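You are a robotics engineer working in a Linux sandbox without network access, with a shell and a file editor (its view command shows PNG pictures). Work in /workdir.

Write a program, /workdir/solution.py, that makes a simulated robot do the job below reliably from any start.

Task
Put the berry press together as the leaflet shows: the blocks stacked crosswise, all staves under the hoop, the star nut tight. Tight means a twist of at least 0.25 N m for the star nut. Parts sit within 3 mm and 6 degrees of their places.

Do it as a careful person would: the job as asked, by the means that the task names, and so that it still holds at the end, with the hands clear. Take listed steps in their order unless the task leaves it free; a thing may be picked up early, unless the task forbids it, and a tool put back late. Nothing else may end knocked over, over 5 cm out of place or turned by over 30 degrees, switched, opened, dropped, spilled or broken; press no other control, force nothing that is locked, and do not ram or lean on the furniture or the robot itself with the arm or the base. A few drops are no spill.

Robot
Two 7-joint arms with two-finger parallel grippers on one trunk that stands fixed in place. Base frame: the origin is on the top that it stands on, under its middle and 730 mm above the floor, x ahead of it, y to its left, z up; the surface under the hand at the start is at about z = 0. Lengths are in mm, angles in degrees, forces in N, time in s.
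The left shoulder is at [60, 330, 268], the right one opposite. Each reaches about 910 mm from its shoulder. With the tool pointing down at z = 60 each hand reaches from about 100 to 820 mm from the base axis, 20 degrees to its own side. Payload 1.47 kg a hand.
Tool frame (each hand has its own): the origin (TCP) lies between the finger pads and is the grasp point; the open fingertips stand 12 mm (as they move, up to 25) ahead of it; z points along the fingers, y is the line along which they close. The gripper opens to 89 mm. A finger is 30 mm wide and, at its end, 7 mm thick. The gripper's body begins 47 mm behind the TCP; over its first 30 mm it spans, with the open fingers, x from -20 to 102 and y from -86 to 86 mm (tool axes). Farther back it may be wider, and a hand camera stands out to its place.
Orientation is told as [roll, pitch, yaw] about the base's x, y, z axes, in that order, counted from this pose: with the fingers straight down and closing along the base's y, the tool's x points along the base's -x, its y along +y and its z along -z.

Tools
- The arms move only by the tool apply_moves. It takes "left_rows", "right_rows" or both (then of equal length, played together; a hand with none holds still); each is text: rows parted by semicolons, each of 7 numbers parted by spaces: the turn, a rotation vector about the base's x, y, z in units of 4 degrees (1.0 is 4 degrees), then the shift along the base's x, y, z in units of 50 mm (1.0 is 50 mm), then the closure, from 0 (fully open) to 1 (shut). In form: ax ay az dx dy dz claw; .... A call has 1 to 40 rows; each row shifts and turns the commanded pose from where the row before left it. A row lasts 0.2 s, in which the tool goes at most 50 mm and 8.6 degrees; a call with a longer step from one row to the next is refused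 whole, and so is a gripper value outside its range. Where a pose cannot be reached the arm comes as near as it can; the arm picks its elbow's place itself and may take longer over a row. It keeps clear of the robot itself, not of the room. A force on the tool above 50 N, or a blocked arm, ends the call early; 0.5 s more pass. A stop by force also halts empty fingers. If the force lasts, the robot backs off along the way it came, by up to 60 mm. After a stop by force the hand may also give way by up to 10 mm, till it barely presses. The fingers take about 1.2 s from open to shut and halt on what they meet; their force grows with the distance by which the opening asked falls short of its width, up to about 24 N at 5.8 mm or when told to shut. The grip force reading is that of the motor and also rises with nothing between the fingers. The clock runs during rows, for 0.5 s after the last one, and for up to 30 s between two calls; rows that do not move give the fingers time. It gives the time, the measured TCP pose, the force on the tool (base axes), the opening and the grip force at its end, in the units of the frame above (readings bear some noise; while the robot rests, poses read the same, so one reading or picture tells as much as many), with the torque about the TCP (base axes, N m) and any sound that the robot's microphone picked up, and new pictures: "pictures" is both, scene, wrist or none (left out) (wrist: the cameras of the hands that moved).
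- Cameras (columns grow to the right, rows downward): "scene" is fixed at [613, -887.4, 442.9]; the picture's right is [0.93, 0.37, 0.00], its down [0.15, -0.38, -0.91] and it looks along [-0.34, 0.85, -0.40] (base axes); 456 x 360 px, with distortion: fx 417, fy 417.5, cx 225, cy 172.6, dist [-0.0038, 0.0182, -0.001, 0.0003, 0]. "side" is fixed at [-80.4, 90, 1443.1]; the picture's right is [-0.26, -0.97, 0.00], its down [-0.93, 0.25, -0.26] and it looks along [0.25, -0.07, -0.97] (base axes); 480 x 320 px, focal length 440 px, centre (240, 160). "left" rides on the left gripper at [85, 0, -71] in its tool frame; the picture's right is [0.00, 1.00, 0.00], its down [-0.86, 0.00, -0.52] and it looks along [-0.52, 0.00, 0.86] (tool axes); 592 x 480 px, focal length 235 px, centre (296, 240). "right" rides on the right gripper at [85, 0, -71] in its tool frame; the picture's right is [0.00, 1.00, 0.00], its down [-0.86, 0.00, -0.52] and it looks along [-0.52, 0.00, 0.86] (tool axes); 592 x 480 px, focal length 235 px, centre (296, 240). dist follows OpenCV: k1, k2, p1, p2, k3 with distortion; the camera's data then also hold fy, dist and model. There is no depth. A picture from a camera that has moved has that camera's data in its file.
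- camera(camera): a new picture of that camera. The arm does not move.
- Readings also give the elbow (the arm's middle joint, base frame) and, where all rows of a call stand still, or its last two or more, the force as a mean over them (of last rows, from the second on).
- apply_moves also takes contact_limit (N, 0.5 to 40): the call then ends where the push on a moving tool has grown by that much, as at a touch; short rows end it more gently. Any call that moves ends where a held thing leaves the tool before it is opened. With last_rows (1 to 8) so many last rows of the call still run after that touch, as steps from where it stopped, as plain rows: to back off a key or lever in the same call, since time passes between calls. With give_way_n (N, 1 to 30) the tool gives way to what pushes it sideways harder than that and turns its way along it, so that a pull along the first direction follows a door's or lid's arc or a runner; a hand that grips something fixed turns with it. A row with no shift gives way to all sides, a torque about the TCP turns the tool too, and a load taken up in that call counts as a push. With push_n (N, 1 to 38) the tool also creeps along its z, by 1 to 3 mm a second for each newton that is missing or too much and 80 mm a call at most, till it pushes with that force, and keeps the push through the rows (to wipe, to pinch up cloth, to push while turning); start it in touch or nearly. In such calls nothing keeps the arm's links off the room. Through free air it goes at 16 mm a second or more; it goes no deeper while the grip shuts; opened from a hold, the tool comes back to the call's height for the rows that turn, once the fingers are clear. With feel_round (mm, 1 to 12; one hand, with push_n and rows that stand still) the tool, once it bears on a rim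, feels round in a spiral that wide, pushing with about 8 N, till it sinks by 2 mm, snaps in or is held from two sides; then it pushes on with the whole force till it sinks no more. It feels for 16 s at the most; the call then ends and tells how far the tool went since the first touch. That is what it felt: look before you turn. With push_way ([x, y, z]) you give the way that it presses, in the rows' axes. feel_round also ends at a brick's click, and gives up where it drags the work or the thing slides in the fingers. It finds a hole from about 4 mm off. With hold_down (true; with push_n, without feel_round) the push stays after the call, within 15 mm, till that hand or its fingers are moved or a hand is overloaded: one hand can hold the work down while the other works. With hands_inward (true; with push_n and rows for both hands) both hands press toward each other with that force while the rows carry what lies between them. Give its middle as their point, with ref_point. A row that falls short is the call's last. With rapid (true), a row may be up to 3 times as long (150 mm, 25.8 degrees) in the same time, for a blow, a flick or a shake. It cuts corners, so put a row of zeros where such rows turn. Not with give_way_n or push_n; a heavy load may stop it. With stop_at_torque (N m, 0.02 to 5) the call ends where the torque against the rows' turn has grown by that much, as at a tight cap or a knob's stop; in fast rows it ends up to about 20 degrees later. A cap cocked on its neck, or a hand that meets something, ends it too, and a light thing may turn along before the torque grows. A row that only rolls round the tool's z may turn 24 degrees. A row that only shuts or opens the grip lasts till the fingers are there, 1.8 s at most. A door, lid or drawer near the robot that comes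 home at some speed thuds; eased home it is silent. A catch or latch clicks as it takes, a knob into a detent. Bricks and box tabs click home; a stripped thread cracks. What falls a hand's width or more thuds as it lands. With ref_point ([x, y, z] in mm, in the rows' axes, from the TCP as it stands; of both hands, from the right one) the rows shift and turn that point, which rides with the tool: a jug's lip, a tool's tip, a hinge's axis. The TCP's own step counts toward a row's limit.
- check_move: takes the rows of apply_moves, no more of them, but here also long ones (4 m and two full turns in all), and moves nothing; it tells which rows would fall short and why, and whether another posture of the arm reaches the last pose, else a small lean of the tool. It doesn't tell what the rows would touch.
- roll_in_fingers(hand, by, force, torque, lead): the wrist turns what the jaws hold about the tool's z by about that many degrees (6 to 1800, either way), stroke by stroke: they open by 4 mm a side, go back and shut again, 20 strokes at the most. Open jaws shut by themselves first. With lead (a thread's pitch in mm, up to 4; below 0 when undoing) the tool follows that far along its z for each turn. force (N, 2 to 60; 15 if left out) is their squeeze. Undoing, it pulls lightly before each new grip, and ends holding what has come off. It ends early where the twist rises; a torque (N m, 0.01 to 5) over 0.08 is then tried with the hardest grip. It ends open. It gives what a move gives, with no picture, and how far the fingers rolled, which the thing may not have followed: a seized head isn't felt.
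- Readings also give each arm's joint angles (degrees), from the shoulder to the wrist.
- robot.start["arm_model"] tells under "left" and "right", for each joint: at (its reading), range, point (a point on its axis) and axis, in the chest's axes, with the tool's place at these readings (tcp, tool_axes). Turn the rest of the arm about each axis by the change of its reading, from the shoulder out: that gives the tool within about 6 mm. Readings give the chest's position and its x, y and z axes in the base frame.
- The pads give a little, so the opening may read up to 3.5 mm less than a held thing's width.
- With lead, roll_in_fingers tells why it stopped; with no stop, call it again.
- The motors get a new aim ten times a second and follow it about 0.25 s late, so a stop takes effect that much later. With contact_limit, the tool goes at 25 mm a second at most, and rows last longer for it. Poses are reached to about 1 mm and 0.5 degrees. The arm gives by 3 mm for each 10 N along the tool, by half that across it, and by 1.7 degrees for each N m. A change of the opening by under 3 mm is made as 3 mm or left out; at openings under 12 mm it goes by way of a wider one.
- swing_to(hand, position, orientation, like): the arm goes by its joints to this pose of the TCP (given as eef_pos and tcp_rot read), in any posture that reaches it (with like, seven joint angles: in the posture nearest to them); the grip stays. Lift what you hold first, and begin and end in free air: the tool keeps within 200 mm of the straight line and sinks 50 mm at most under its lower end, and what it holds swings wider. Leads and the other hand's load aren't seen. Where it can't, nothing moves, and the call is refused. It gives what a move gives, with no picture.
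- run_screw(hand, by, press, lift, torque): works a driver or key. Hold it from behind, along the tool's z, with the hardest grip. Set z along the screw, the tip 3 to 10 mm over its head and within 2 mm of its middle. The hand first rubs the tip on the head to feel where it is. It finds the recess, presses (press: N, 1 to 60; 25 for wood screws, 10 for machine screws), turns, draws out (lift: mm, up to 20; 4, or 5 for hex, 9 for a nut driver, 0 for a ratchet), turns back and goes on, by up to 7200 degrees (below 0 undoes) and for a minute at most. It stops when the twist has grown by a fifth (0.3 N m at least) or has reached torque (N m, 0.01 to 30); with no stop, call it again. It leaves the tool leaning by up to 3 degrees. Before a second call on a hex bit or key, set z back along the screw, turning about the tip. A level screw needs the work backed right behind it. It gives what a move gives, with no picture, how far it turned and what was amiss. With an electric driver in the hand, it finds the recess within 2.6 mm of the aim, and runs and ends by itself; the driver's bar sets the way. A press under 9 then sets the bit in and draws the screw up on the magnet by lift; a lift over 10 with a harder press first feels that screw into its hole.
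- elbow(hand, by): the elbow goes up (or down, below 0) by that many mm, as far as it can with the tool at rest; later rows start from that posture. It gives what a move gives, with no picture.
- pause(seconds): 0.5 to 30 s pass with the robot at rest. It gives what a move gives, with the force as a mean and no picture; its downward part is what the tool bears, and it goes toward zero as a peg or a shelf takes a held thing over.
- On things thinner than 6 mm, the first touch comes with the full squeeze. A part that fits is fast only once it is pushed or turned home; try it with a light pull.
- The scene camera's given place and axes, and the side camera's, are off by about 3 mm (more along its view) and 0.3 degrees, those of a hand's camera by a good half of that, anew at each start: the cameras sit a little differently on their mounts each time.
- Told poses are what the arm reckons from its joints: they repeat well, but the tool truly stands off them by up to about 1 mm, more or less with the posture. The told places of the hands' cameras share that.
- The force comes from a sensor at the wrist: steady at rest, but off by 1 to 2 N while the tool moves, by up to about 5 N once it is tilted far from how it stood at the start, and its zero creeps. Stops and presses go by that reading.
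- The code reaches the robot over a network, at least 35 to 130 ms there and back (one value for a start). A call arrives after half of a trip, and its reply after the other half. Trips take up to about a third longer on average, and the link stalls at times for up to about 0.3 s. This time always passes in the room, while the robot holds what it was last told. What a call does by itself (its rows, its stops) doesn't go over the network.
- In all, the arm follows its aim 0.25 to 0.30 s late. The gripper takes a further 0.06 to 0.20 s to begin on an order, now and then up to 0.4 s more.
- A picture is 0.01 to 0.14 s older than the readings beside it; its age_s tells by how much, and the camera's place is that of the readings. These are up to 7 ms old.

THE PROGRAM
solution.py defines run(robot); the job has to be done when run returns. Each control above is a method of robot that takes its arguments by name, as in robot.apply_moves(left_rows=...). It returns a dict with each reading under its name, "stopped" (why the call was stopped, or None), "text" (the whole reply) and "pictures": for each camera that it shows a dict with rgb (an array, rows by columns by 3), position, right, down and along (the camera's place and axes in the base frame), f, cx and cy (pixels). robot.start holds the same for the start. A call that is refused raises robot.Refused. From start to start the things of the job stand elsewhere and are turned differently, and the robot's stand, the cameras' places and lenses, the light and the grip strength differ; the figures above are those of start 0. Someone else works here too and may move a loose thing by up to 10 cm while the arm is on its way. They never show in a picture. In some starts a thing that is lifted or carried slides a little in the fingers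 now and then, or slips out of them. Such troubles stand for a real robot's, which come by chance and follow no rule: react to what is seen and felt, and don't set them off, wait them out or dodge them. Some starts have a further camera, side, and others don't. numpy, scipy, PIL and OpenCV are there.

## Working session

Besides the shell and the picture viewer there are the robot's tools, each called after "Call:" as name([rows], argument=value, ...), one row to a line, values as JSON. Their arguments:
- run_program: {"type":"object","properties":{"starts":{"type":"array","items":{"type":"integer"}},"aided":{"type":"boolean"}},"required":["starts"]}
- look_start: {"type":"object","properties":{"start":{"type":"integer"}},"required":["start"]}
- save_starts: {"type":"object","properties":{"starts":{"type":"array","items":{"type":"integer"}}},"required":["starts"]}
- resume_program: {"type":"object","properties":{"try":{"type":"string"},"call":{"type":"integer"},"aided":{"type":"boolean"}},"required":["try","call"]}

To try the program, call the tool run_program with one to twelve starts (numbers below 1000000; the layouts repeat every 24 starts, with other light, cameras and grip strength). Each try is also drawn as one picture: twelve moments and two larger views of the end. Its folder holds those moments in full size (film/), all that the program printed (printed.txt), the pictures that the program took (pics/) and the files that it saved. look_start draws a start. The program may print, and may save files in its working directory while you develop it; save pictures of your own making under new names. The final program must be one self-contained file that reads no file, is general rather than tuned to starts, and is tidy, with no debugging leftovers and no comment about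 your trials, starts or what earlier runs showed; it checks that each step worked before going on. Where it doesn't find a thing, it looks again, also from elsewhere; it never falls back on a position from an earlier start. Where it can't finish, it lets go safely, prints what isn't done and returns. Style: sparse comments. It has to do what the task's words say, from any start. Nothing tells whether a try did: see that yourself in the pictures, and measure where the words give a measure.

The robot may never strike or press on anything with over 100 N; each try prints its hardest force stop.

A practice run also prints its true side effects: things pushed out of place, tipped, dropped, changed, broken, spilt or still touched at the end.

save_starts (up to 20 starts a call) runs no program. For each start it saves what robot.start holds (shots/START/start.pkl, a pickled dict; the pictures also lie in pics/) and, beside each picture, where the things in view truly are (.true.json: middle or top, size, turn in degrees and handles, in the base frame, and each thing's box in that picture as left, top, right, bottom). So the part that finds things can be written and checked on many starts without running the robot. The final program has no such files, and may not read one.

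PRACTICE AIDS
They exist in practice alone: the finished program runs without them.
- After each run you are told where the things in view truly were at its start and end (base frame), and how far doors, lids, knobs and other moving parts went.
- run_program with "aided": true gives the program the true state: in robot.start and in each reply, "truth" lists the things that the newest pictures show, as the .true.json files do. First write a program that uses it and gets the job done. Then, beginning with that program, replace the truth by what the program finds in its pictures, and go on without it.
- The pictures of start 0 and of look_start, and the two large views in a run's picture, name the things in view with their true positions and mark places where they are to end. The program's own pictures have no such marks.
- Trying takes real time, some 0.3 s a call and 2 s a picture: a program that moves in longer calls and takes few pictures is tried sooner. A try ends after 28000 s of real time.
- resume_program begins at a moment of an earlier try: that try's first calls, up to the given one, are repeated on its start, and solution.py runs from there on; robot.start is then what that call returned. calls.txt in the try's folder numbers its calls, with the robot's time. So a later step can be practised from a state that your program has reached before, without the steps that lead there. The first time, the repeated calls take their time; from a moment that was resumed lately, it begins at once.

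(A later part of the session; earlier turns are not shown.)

```bash
cd /workdir && cp -r src /tmp/src_ctx12 && wc -l src/*.py && cat src/a_base.py src/b_arm.py
```

```text
   110 src/a_base.py
   199 src/b_arm.py
   211 src/c_shapes.py
   293 src/d_vision.py
   256 src/e_search.py
   457 src/f_plan.py
   107 src/g_scene.py
    87 src/h_pilot.py
   288 src/i_watch.py
   330 src/j_job.py
  2338 total
"""Assembles the berry press as its leaflet shows, guided by the hand cameras and the wrist force."""
import collections
import contextlib
import functools
import itertools

import cv2
import numpy as np
from scipy.spatial import cKDTree
from scipy.spatial.transform import Rotation

HANDS = ('left', 'right')
EX, EY, EZ = np.eye(3)
DOWN = np.diag([-1.0, 1.0, -1.0])


class Trouble(Exception):
    """A step did not work out."""


class Lost(Trouble):
    """Things are not where, or as, they were thought to be."""

    def __init__(self, things):
        names = ', '.join(thing.shape.name for thing in things)
        super().__init__(f'could not make out or take hold of: {names or "a part"}')
        self.things = things


# ---------------------------------------------------------------- geometry

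def vec(*values):
    return np.array(values, float)


def norm(v):
    return np.linalg.norm(v, axis=-1)


def unit(v):
    return v / (norm(v)[..., None] + 1e-12)


def turn(axis, degrees):
    return Rotation.from_rotvec(unit(np.asarray(axis, float)) * np.radians(degrees)).as_matrix()


def rotvec(R):
    return Rotation.from_matrix(R).as_rotvec(degrees=True)


def from_rotvec(degrees):
    return Rotation.from_rotvec(degrees, degrees=True).as_matrix()


def angle(a, b):
    return np.degrees(np.arccos(np.clip(unit(a) @ unit(b), -1, 1)))


def heading(v):
    return np.degrees(np.arctan2(v[1], v[0]))


def polar(radius, degrees, z=0.0):
    a = np.radians(degrees)
    return np.stack(np.broadcast_arrays(radius * np.cos(a), radius * np.sin(a), z), -1)


class Pose:
    def __init__(self, t=(0, 0, 0), R=np.eye(3)):
        self.t = np.array(t, float)
        self.R = np.array(R, float)

    def __call__(self, points):
        return np.asarray(points, float) @ self.R.T + self.t

    def __matmul__(self, other):
        return Pose(self(other.t), self.R @ other.R)

    def local(self, points):
        return (np.asarray(points, float) - self.t) @ self.R

    def inv(self):
        return Pose(-self.t @ self.R, self.R.T)

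    def shifted(self, by):
        return Pose(self.t + by, self.R)

    def turned(self, R, about):
        return Pose(about + R @ (self.t - about), R @ self.R)

    def toward(self, other, share):
        step = from_rotvec(rotvec(other.R @ self.R.T) * share)
        return Pose(self.t + (other.t - self.t) * share, step @ self.R)

    def gap(self, other):
        return norm(other.t - self.t), norm(rotvec(other.R @ self.R.T))


def flat(x, y, z, yaw=0.0):
    return Pose((x, y, z), turn(EZ, yaw))


def hand_down(yaw, pitch=0.0):
    return turn(EZ, yaw) @ turn(EY, pitch) @ DOWN


def box_distance(points, half):
    d = np.abs(points) - half
    return norm(np.maximum(d, 0)) + np.minimum(d.max(-1), 0)
# ---------------------------------------------------------------- arms

FULL_OPENING = 89.0
LINK_RADIUS, SELF_GAP = 55.0, 58.0
SPHERE = np.concatenate([polar(np.cos(a), np.arange(0, 360, 24), np.sin(a)) for a in np.linspace(-1.2, 1.2, 7)])
CAMERA = vec(85, 0, -71)


def reach(opening):
    """How far the fingertips stand ahead of the TCP."""
    return np.sqrt(55.0 ** 2 - (opening / 2 - 9) ** 2) - 30


def hand_at(tip, R, opening):
    return Pose(tip - R[:, 2] * reach(opening), R)


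class Chain:
    """Kinematics of one arm, for many postures at once."""

    def __init__(self, start, name):
        model = start['arm_model'][name]
        chest = Pose(start['chest position'], np.transpose(start['chest axes']))
        self.home = vec(*model['at'])
        self.limits = np.array(model['range'], float)
        self.points = chest(model['point'])
        self.axes = unit(np.array(model['axis'], float) @ chest.R.T)
        self.skew = np.cross(np.eye(3), self.axes[:, None, :])
        tool_axes = Rotation.from_matrix(chest.R @ np.transpose(model['tool_axes'])).as_matrix()
        self.tool = Pose(chest(model['tcp']), tool_axes)

    def forward(self, joints):
        a = np.radians(joints - self.home)[..., None, None]
        turns = np.eye(3) + np.sin(a) * self.skew + (1 - np.cos(a)) * (self.skew @ self.skew)
        R, t = np.tile(np.eye(3), (len(joints), 1, 1)), np.zeros((len(joints), 3))
        points, axes = np.empty((2, len(joints), 7, 3))
        for i in range(7):
            points[:, i], axes[:, i] = R @ self.points[i] + t, R @ self.axes[i]
            R = R @ turns[:, i]
            t = points[:, i] - R @ self.points[i]
        return R @ self.tool.t + t, R @ self.tool.R, points, axes

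    def pose(self, joints):
        t, R, _, _ = self.forward(joints[None])
        return Pose(t[0], R[0])

    def solve(self, poses, seed=None, margin=4.0):
        """Elbow-up postures for these tool poses, a margin off the joints' ends, and whether each is reached."""
        goal_t, goal_R = np.array([p.t for p in poses]), np.array([p.R for p in poses])
        if seed is None:
            joints = np.tile(vec(0, -10, 0, 115, 0, 70, 0), (len(poses), 1))
            to_wrist = goal_t - 200 * goal_R[:, :, 2] - self.points[0]
            for i, wanted in ((0, to_wrist), (6, goal_R[:, :, 0] + 0.5 * goal_R[:, :, 2])):
                t, R, _, axes = self.forward(joints)
                now = R[:, :, 0] if i else t - self.points[0]
                joints[:, i] += np.sign(axes[:, i, 2]) * (heading(wanted.T) - heading(now.T))
                joints[:, i] = (joints[:, i] + 180) % 360 - 180
        else:
            joints = np.broadcast_to(seed, (len(poses), 7)).astype(float)
        for step in range(40):
            t, R, points, axes = self.forward(joints)
            error = np.c_[(goal_t - t) / 300, np.radians(rotvec(goal_R @ R.transpose(0, 2, 1)))]
            J = np.concatenate([np.cross(axes, t[:, None] - points) / 300, axes], 2)
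            unwinding = joints[:, 6:] * np.sum(J[:, 6] * error, 1, keepdims=True) < 0
            J[:, 6] *= unwinding | (np.abs(joints[:, 6:]) < self.limits[6, 1] - margin - 1)
            inverse = J @ np.linalg.inv(J.transpose(0, 2, 1) @ J + 3e-4 * np.eye(6))
            change = np.degrees(inverse @ error[..., None])
            if seed is None and step < 25:
                wish = -joints * vec(0, 0, 0.5, 0, 0.1, 0, 0)
                change += (np.eye(7) - inverse @ J.transpose(0, 2, 1)) @ wish[..., None]
            size = np.abs(change).max(1)
            joints += change[..., 0] * np.minimum(1, 20 / (size + 1e-9))
            joints = np.clip(joints, self.limits[:, 0] + margin, self.limits[:, 1] - margin)
            if size.max() < 0.02:
                break
        return joints, norm(error) < 0.004


def links(points):
    """Middles of the balls that fill an arm, from the shoulder out."""
    joints = points[:, [1, 2, 3, 5, 6]]
    return np.hstack([np.linspace(joints[:, k], joints[:, k + 1], n, axis=1) for k, n in enumerate((8, 2, 9, 3))])


class Arm:
    def __init__(self, robot, name):
        self.robot, self.name = robot, name
        self.side = 1 if name == 'left' else -1
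        self.chain, self.mount = Chain(robot.start, name), Mount()
        self.claw, self.width = 0.0, 0.0
        self.load = self.hold = self.taken = None
        self.shunned = []
        self.home = Pose((270, 470 * self.side, 350), hand_down(-80 * self.side))
        self.home_joints = self.chain.solve([self.home])[0][0]
        balls = links(self.chain.forward(self.home_joints[None])[2])[0]
        balls = np.r_[balls, balls[:1] - np.outer((40, 80, 120), EZ)]
        self.home_skin = np.r_[(balls[:, None] + (LINK_RADIUS + SELF_GAP) * SPHERE).reshape(-1, 3),
                               self.home(hand_corners(FULL_OPENING).reshape(-1, 3))]
        self.read(robot.start)
        self.aim = self.pose

    def read(self, reply):
        def value(key):
            return np.array(reply[f'{self.name}_{key}'], float)

        turned = Rotation.from_euler('xyz', value('tcp_rot'), degrees=True).as_matrix()
        self.pose = Pose(value('eef_pos'), turned @ DOWN)
        self.joints, self.opening = value('joint angles'), float(value('opening'))
        self.force, self.stopped = value('wrist_force'), reply.get('stopped')
        if self.load:
            self.load.pose = self.pose @ self.hold
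        return reply

    @property
    def carried(self):
        return self.hold(self.load.shape.skin) if self.load else np.empty((0, 3))

    @property
    def empty(self):
        return self.opening < self.width - 5

    @contextlib.contextmanager
    def trying(self, hand):
        """A hand pose that leads to trouble is not planned again."""
        try:
            yield
        except Trouble:
            if not (self.load and self.empty):
                self.shunned.append(hand)
            raise

    def shuns(self, hand):
        return any(np.less(hand.gap(bad), (11, 20)).all() for bad in self.shunned)

    def rows(self, poses):
        steps = [np.r_[rotvec(b.R @ a.R.T) / 4, (b.t - a.t) / 50, self.claw] for a, b in zip(poses, poses[1:])]
        return {f'{self.name}_rows': ';'.join(' '.join(f'{v:.5f}' for v in step) for step in steps)}

    def move(self, *path, pace=30.0, rest=0, **options):
        """Goes straight through these poses, at so many mm a row; true if nothing stopped the arm."""
        poses = [self.aim]
        for goal, step in zip(path, np.broadcast_to(pace, len(path))):
            start = poses[-1]
            distance, degrees = start.gap(goal)
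            count = int(max(1, np.ceil(distance / step), np.ceil(degrees / min(8, 1 + step / 4))))
            poses += [start.toward(goal, (k + 1) / count) for k in range(count)]
        poses += poses[-1:] * rest
        for first in range(0, len(poses) - 1, 40):
            part = poses[first:first + 41]
            self.read(self.robot.apply_moves(**self.rows(part), **options))
            self.aim = self.pose if 'push_n' in options else part[-1]
            if self.stopped:
                passed = [a.toward(b, share) for a, b in zip(part, part[1:]) for share in np.linspace(0, 1, 11)]
                nearest = min(passed, key=lambda pose: sum(pose.gap(self.pose)))
                self.aim = nearest if nearest.gap(self.pose)[0] < 4 else self.pose
                return False
        return True

    def shift(self, by, **options):
        return self.move(self.aim.shifted(by), **options)

    def go(self, *path, **options):
        """A move through free air that has to arrive."""
        if not self.move(*path, **options) or max(self.pose.gap(path[-1])) > 3:
            self.aim = self.pose
            raise Trouble(f'the {self.name} hand did not get through')

    def reaches(self, *path):
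        return 'every row is in reach' in self.robot.check_move(**self.rows([self.aim, *path]))['text']

    def set_opening(self, opening):
        """The fingers go there with the next move."""
        self.claw = float(np.clip(1 - opening / FULL_OPENING, 0, 1))

    def grip(self, opening):
        self.set_opening(opening)
        self.move(rest=1)

    def swing(self, pose, joints):
        angles = Rotation.from_matrix(pose.R @ DOWN).as_euler('xyz', degrees=True)
        try:
            self.read(self.robot.swing_to(hand=self.name, position=pose.t.tolist(), orientation=angles.tolist(),
                                          like=joints.tolist()))
        except self.robot.Refused:
            return False
        self.aim = pose
        if self.stopped or max(self.pose.gap(pose)) > 4:
            self.aim = self.pose
            raise Trouble(f'the {self.name} arm was stopped on its way')
        return True

    def roll(self, by, **options):
        self.read(self.robot.roll_in_fingers(hand=self.name, by=by, force=20, **options))
        self.aim = self.pose
        self.set_opening(self.opening)

    def look(self):
        picture = self.robot.camera(camera=self.name)['pictures'][self.name]
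        return View(picture, self.mount, self.pose, self.opening)
```

```bash
cd /workdir && cat src/h_pilot.py src/i_watch.py
```

```text
# ---------------------------------------------------------------- getting about

class Pilot:
    """Takes one arm at a time through free air, while the other waits out of the way."""

    DETOURS = vec((0, 0, 0), (0, 0, 50), (0, 0, 110), (-70, 0, 50), (70, 0, 50), (-70, 0, 130), (0, 0, 180))

    def __init__(self, planner):
        self.planner = planner

    @staticmethod
    def rise(arm):
        """Lifts the hand over everything on the mat; aslant where the arm cannot go straight up."""
        top = raised(arm.aim, arm.carried)
        height = top.t[2] - arm.aim.t[2]
        if height <= 8:
            return
        if not arm.reaches(top):
            outward = heading(top.t - arm.chain.points[0])
            for (by, lift), bearing in itertools.product(((12, 50), (25, 50), (30, 25), (55, 35)), (0, 60, -60, 180)):
                aside = polar(by, outward + bearing)
                path = arm.aim.shifted(aside + EZ * min(lift, height)), top.shifted(aside)
                if arm.reaches(*path):
                    return arm.go(*path, pace=(8, 25), contact_limit=10)
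        arm.go(top)

    def park(self, arm):
        self.rise(arm)
        if not self.swing(arm, arm.home, arm.home_joints):
            raise Trouble(f'no clear way back for the {arm.name} arm')

    def make_way(self, arm):
        for other in self.planner.arms:
            if other is not arm:
                self.park(other)
        self.rise(arm)

    def fly(self, arm, pose, joints):
        self.make_way(arm)
        if not self.swing(arm, pose, joints, 1):
            self.park(arm)
            if not self.swing(arm, pose, joints, 2):
                raise Trouble(f'no clear way for the {arm.name} arm')

    def visit(self, arm, pose):
        """Takes the empty hand to a pose in whatever posture; false if that is out of reach."""
        self.make_way(arm)
        points = self.planner.space(arm).points
        path = [arm.aim.toward(pose, share) for share in np.linspace(0.1, 0.9, 9)]
        if all(hand_gap(points, step, FULL_OPENING) > 20 for step in path) and arm.reaches(pose):
            if not arm.move(pose, pace=40):
                raise Trouble(f'the {arm.name} hand was stopped on its way')
            if max(arm.pose.gap(pose)) < 2:
                return True
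        (joints,), (reached,) = arm.chain.solve([pose])
        return reached and self.swing(arm, pose, joints, 2)

    @staticmethod
    def clearance(space, start, end, slack=0.0):
        """The room to spare when the joints turn evenly from one posture to the other; less is asked near the ends."""
        arm = space.arm
        joints = np.linspace(start, end, 4 + int(np.abs(end - start).max() / 4))
        t, R, _, _ = arm.chain.forward(joints)
        skin = np.r_[hand_corners(arm.opening).reshape(-1, 3), arm.carried[::15]] @ R.transpose(0, 2, 1) + t[:, None]
        room = space.tall.query(skin, distance_upper_bound=80)[0].min(1)
        for k in np.flatnonzero(room < 80):
            room[k] = min(room[k], hand_gap(space.tall.data, Pose(t[k], R[k]), arm.opening))
        gaps = np.array([np.minimum(room, 30), space.link_gap(joints), skin[..., 2].min(1)])
        travel = norm(skin[:, None] - skin[[0, -1]]).max(2)
        near_ends = (gaps[:, None, [0, -1]] - 4 + travel / 12).min(2)
        return (gaps - np.minimum(near_ends, vec(28, 20, CRUISE - 15)[:, None] - slack)).min()

    def swing(self, arm, pose, joints, depth=3):
        """Goes there by the joints, with detours where needed; false if no way is found."""
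        if max(arm.pose.gap(pose)) < 2:
            return True
        space = self.planner.space(arm, [arm.load])
        if self.clearance(space, arm.joints, joints, 0 if depth else 15) >= 0 and arm.swing(pose, joints):
            return True
        middle = (arm.joints + joints) / 2
        poses = [arm.chain.pose(middle).shifted(by) for by in self.DETOURS]
        vias = [(min(self.clearance(space, arm.joints, via), self.clearance(space, via, joints), 0), via_pose, via)
                for via_pose, via, reached in zip(poses, *arm.chain.solve(poses, middle)) if reached]
        if not depth or not vias:
            return False
        _, via_pose, via = max(vias, key=lambda rated: rated[0])
        return self.swing(arm, via_pose, via, depth - 1) and self.swing(arm, pose, joints, depth - 1)
# ---------------------------------------------------------------- keeping watch

def station(x, y, pitch, yaw=0.0):
    R = hand_down(yaw, pitch)
    return Pose(vec(x, y, 330) - R @ CAMERA, R)


def stations(rows, ys, yaw):
    """A round of places to look from, there and back along the rows, on either side."""
    return [station(x, side * y, pitch, side * yaw) for side in (1, -1)
            for k, (x, pitch) in enumerate(rows) for y in ys[::(-1) ** k]]


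ROUNDS = [stations(((240, 35), (400, 12), (520, 25)), (410, 270, 130), 0),
          stations(((200, 40), (330, 30), (480, 15)), (480, 340, 200, 50), -30),
          stations(((280, 50), (420, -10)), (450, 300, 150, 20), 35)]
CALIBRATING_SIGHTS = (330, 0, 20), (230, 5, 30), (240, 35, -50), (230, 20, -110), (230, 10, 110), (320, 20, -60)
CHECKING_SIGHTS = (235, 25, -10), (235, 25, -90), (235, 25, -170), (235, -25, -90), (225, 0, -90)
TABLE = vec(-90, -600), vec(800, 600)
PRESS_FLOORS = 32, 43, 55, 81, 105, 125
CONVINCING_IN_PRESS = {STRAINER: 0.6, PLATE: 0.5, BLOCK: 0.42, STAVE: 0.45, NUT: 0.38}

SLID = vec(4, 4, 0.15, 0.01, 0.01, 4)
NUDGED = vec(2, 2, 0.4, 0.6, 0.6, 2)
ON_TIP = vec(0.3, 0.3, 2, 0.01, 0.01, 10)
STANDING = vec(3, 3, 0.6, 0.2, 0.2, 0.6)
LOOSE = vec(3, 3, 3, 4, 4, 4)
HELD = vec(0.6, 0.4, 0.5, 0.15, 0.2, 0.7)
SUNK = vec(0.6, 0.4, 2, 0.15, 0.3, 0.7)
TURNED = vec(1.2, 0.4, 2, 0.15, 2, 0.7)


def there(thing, doubt=1.0):
    return thing.score > doubt * (0.21 if thing.shape is NUT else 0.32)


class Watch:
    """Finds the things and keeps the scene up to date."""

    def __init__(self, arms, scene, pilot):
        self.arms, self.scene, self.pilot = arms, scene, pilot
        self.reported = set()

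    def others(self, thing):
        return [other for other in self.scene.things if other is not thing]

    def tour(self, poses, arm=None):
        """Views from these poses, or from higher up where there is no room."""
        views = []
        for pose in poses:
            looker = arm or self.arms[int(pose.t[1] < 0)]
            points = self.pilot.planner.space(looker).points
            lifted = (pose.shifted(lift * EZ) for lift in (0, 30, 60, 90))
            pose = next((pose for pose in lifted if hand_gap(points, pose, FULL_OPENING) > 20), None)
            if pose and self.pilot.visit(looker, raised(pose)):
                if looker.opening < FULL_OPENING - 5:
                    looker.grip(FULL_OPENING)
                if pose.t[2] < looker.aim.t[2] - 3:
                    looker.move(pose, contact_limit=8)
                views.append(looker.look())
        return views

    def round_press(self, arm, sights, height):
        """Views of the press, each from a distance, a slant and a bearing."""
        poses = []
        for distance, slant, bearing in sights:
            R = hand_down(bearing * arm.side, 23 - slant)
            eye = self.scene.press.pose(height * EZ) - distance * turn(EZ, bearing * arm.side) @ turn(EY, -slant) @ -EZ
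            poses.append(Pose(eye - R @ CAMERA, R))
        return self.tour(poses, arm)

    def press_views(self, arm=None):
        arm = arm or self.arms[int(self.scene.press.pose.t[1] < 0)]
        return self.round_press(arm, CHECKING_SIGHTS, 85)

    def survey(self):
        """Finds the press, calibrates the cameras on it, and finds the tall leaflet before going near it."""
        scene, views = self.scene, []
        outer = [pose for pose in ROUNDS[0] if pose(CAMERA)[0] > 450]
        for poses in ROUNDS:
            views += self.tour([pose for pose in poses if pose(CAMERA)[0] < 450])
            scene.things += self.find_press(Search(views, TABLE))
            if not scene.missing(PRESS):
                break
        else:
            raise Trouble('the press was not found')
        close = [view for arm in self.arms[::-1] for view in self.round_press(arm, CALIBRATING_SIGHTS, RING_TOP)]
        calibrate([scene.press], views + close, [], [LEVEL])
        self.search(Search(views, TABLE), [BOARD])
        for poses in [outer] + ROUNDS[1:]:
            views += self.tour(poses)
            self.search(Search(views, TABLE), [UNDERLAY])
            if not scene.missing(UNDERLAY):
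                break
        else:
            raise Trouble('the mat was not found')
        for board in scene.all(BOARD):
            fit(board, views, spans=(12, 10, 8, 6, 4, 3, 2, 2))
        balance(views, scene.mat)
        found = self.search(self.over_table(views))
        things = [thing for thing in scene.things if thing.shape is not STAND]
        scene.shift_press(scene.press.pose)
        scene.mat.pose.t[2] = 0
        spreads = [SLIDING if thing.shape in (PRESS, UNDERLAY) else ANY for thing in things]
        calibrate(things, views + close, scene.things, spreads)
        for thing in found:
            self.settle(thing, views)
        if not self.complete():
            self.find_missing(ROUNDS[1:], views=views)

    def find_press(self, search):
        """The press, turned so that its spout matches too."""
        found = search.find(PRESS, 1, self.scene.all(STAND))
        rivals = [Thing(PRESS, press.pose @ spin) for press in found for spin in spins(36)]
        for rival in rivals:
            fit(rival, search.views, (), LEVEL, (4, 3, 2))
        return sorted(rivals, key=lambda rival: rival.score)[-1:]

    def complete(self):
        return not any(self.scene.missing(shape) for shape in (RACK, BOARD, *PARTS))

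    def over_table(self, views):
        middle = self.scene.mat.pose.t[:2]
        return Search(views, (middle - (400, 480), middle + (345, 480)))

    def search(self, search, shapes=(RACK, BOARD, *PARTS), hints=()):
        """Adds the missing things that the search turns up."""
        scene, count = self.scene, len(self.scene.things)
        for shape in shapes:
            if scene.missing(shape) and len(search.views) > 2:
                scene.things += search.find(shape, scene.missing(shape), scene.things, hints)
        return scene.things[count:]

    def settle(self, thing, views):
        """Refines the pose, and lays the thing level if it looks so."""
        others = self.others(thing)
        fit(thing, views, others, LOOSE, (3, 2, 2))
        if thing.shape is BLOCK:
            polish(thing, views, others)
        sunk = (self.scene.ground(thing.skin, 4) - thing.skin[:, 2]).max()
        if sunk > 0.5:
            thing.pose = thing.pose.shifted(EZ * (sunk - 0.5))
            fit(thing, views, others, SLID, (3, 2, 2))
        righting = lying(thing.pose.R) @ thing.pose.R.T
        thing.level = False
        if norm(rotvec(righting)) < 6:
            rival = Thing(thing.shape, thing.pose.turned(righting, thing.middle))
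            drop = rival.skin[:, 2].min() - self.scene.ground(rival.skin).max()
            rival.pose = rival.pose.shifted(-EZ * drop * (abs(drop) < 4))
            fit(rival, views, others, SLID, (3, 2, 2))
            if rival.score > thing.score - (0.1 if thing.shape is NUT else 0.025):
                thing.pose, thing.score, thing.level = rival.pose, rival.score, True

    def gone(self, things, views, doubt=1.0):
        """Those of the things that these views should show, and don't."""
        gone = []
        for thing in things:
            near = [view for view in views if norm(view.pose.t - thing.middle) < 400]
            if near and not thing.seat and thing.shape not in (STAND, UNDERLAY, BOARD):
                probe = Thing(thing.shape, thing.pose)
                match = fit(probe, near, self.others(thing), NUDGED, (3, 2, 2))
                if match.coverage > 0.3 and not there(probe, doubt):
                    gone.append(thing)
        return gone

    def confirm(self, arm, view):
        """Makes sure that nothing under the hand has been moved."""
        if arm.load:
            view.mask(arm.load.skin)
        near = [thing for thing in self.scene.parts if norm((thing.middle - arm.pose.t)[:2]) < 200
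                and thing is not arm.load and (thing, thing.moves) not in self.reported]
        gone = self.gone(near, [view], 0.7)
        if gone:
            self.reported.update((thing, thing.moves) for thing in gone)
            raise Lost(gone)

    def refine(self, thing, views):
        """Refines the pose, also from a little nearer and farther, which looks much the same."""
        others, sideways = self.others(thing), np.cross(views[-1].tool.R[:, 1], EZ)
        rivals = [Thing(thing.shape, thing.pose.shifted(by * sideways)) for by in (0, -7, 7)]
        matches = [fit(rival, views, others, SLID if thing.level else NUDGED, (6, 5, 4, 3, 2, 2)) for rival in rivals]
        best = matches[np.argmax([max(0.45, rivals[0].score + 0.05), rivals[1].score, rivals[2].score])]
        thing.score = best.thing.score
        if there(thing):
            thing.pose = best.thing.pose
        elif best.coverage > 0.15:
            raise Lost([thing])

    def review(self, thing, views):
        """Refines the pose, also if the thing has tilted; false if it is not there."""
        others, rival = self.others(thing), Thing(thing.shape, thing.pose)
        fit(thing, views, others, SLID if thing.level else NUDGED, (5, 4, 3, 2, 2))
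        fit(rival, views, others, ANY, (8, 8, 6, 4, 3, 2, 2))
        if rival.score > max(thing.score + 0.12, 0.45) and max(misfit(rival, thing.pose)) > 3.5:
            thing.pose, thing.score, thing.level = rival.pose, rival.score, False
        return there(thing, 0.8)

    def refine_press(self, views):
        """The pose of the press as these views show it."""
        press = self.scene.press
        probe = Thing(PRESS, press.pose)
        fit(probe, views, self.others(press), STANDING, (5, 4, 3, 2, 2))
        if not there(probe):
            raise Lost([press])
        self.scene.shift_press(probe.pose)
        return probe.pose

    def follow_load(self, arm, view):
        """Finds how the load sits in the fingers, also after it has slid or turned between the pads."""
        thing, tool = arm.load, view.tool
        others, start, closing = self.others(thing), thing.pose, tool.R[:, 1]
        pads = tool(EZ * (reach(arm.opening) - 10))

        def held(pose, spread, spans):
            match = fit(Thing(thing.shape, pose), [view], others, spread, spans, tool.R)
            return match.thing, match.score_across(closing) + match.thing.score if len(match.index) >= 10 else np.nan

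        best, firm = held(start, HELD, (6, 5, 4, 3, 2, 2))
        if firm < 0.9:
            downs, worth = (-EZ, -tool.R @ arm.taken.hand.R[2]), 0
            tilts = range(-52, 53, 4) if norm(np.cross(thing.middle - pads, EZ)) > 4 else range(-6, 7, 3)
            for down, depth, tilt in itertools.product(downs[:1 + (angle(*downs) > 8)], range(0, 21, 3), tilts):
                pose = start.turned(turn(closing, tilt), pads).shifted(depth * down)
                rival, score = held(pose, TURNED if tilt else SUNK, (5, 3, 2))
                value = score - 0.25 * bool(tilt) - 0.15 * abs(tilt) / tilts.stop
                if score > (max(0.95, 1.75 * firm) if tilt else max(0.88, firm + 0.25)) and value > worth:
                    best, worth = rival, value
        thing.pose, thing.score = best.pose, best.score
        arm.hold = tool.inv() @ thing.pose

    def audit(self, views):
        """Looks in the press for missing parts, and checks those that lie open there."""
        scene, press = self.scene, self.refine_press(views)
        self.search_press(views, press)
        gone = [thing for thing in scene.exposed()
                if len(Match(thing, views, scene.things).index) > 60 and not self.review(thing, views)]
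        if gone:
            scene.things = [thing for thing in scene.things if thing not in gone]
            self.search_press(views, press)
        scene.assign_seats(press)

    def search_press(self, views, press):
        """Adds the missing parts that lie in the press; one that may as well lie in a seat is taken to."""
        stage, middle = self.scene.undone()[0], press.t[:2]
        if stage.shape is NUT and self.scene.missing(NUT):
            self.search_spindle(views, press)
        seated = [Thing(stage.shape, press @ seat) for seat in self.scene.open_seats(stage)]
        search = Search(views, (middle - 125, middle + 125), PRESS_FLOORS, CONVINCING_IN_PRESS)
        for thing in self.search(search, PARTS, seated):
            self.settle(thing, views)
        for thing, rival in itertools.product(self.scene.intruders(), seated):
            if thing.shape is rival.shape and np.less(misfit(thing, rival.pose), (8, 15)).all():
                fit(rival, views, self.others(thing), SLID)
                if rival.score > thing.score - 0.025:
                    thing.pose, thing.score, thing.level = rival.pose, rival.score, True

    def search_spindle(self, views, press):
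        """Adds the nut if it sits on the tip of the spindle."""
        rivals = [Thing(NUT, press @ flat(0, 0, NUT_ON_TIP, yaw)) for yaw in range(0, 60, 15)]
        for rival in rivals:
            fit(rival, views, self.scene.things, ON_TIP)
        nut = max(rivals, key=lambda rival: rival.score)
        if there(nut, 1.15):
            nut.level = True
            self.scene.things.append(nut)

    def find_missing(self, rounds, places=(), views=()):
        """Looks for what has moved or is missing, from one round of places after the other.

        Things at the given places, and in later rounds all poor matches, have to prove themselves anew.
        """
        scene, views, doubted = self.scene, list(views), []
        for k, poses in enumerate(rounds):
            views += self.tour(poses)
            gone = self.gone(scene.things, views)
            for press in self.find_press(Search(views, TABLE)) if scene.press in gone else ():
                scene.shift_press(press.pose)
            doubted += [thing for thing in scene.parts if not thing.seat and thing not in scene.intruders()
                        and (thing.score < 0.6 if k else any(norm(place - thing.middle) < 60 for place in places))]
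            scene.things = [thing for thing in scene.things if thing not in gone + doubted or thing.shape is PRESS]
            for thing in self.search(self.over_table(views), hints=doubted + gone):
                self.settle(thing, views)
                thing.moves = max((old.moves for old in doubted if norm(old.middle - thing.middle) < 40), default=0)
            by_press = any(norm((place - scene.press.pose.t)[:2]) < 170 for place in places)
            if not k and (by_press or not self.complete()):
                self.audit(self.press_views())
            if self.complete():
                return
```

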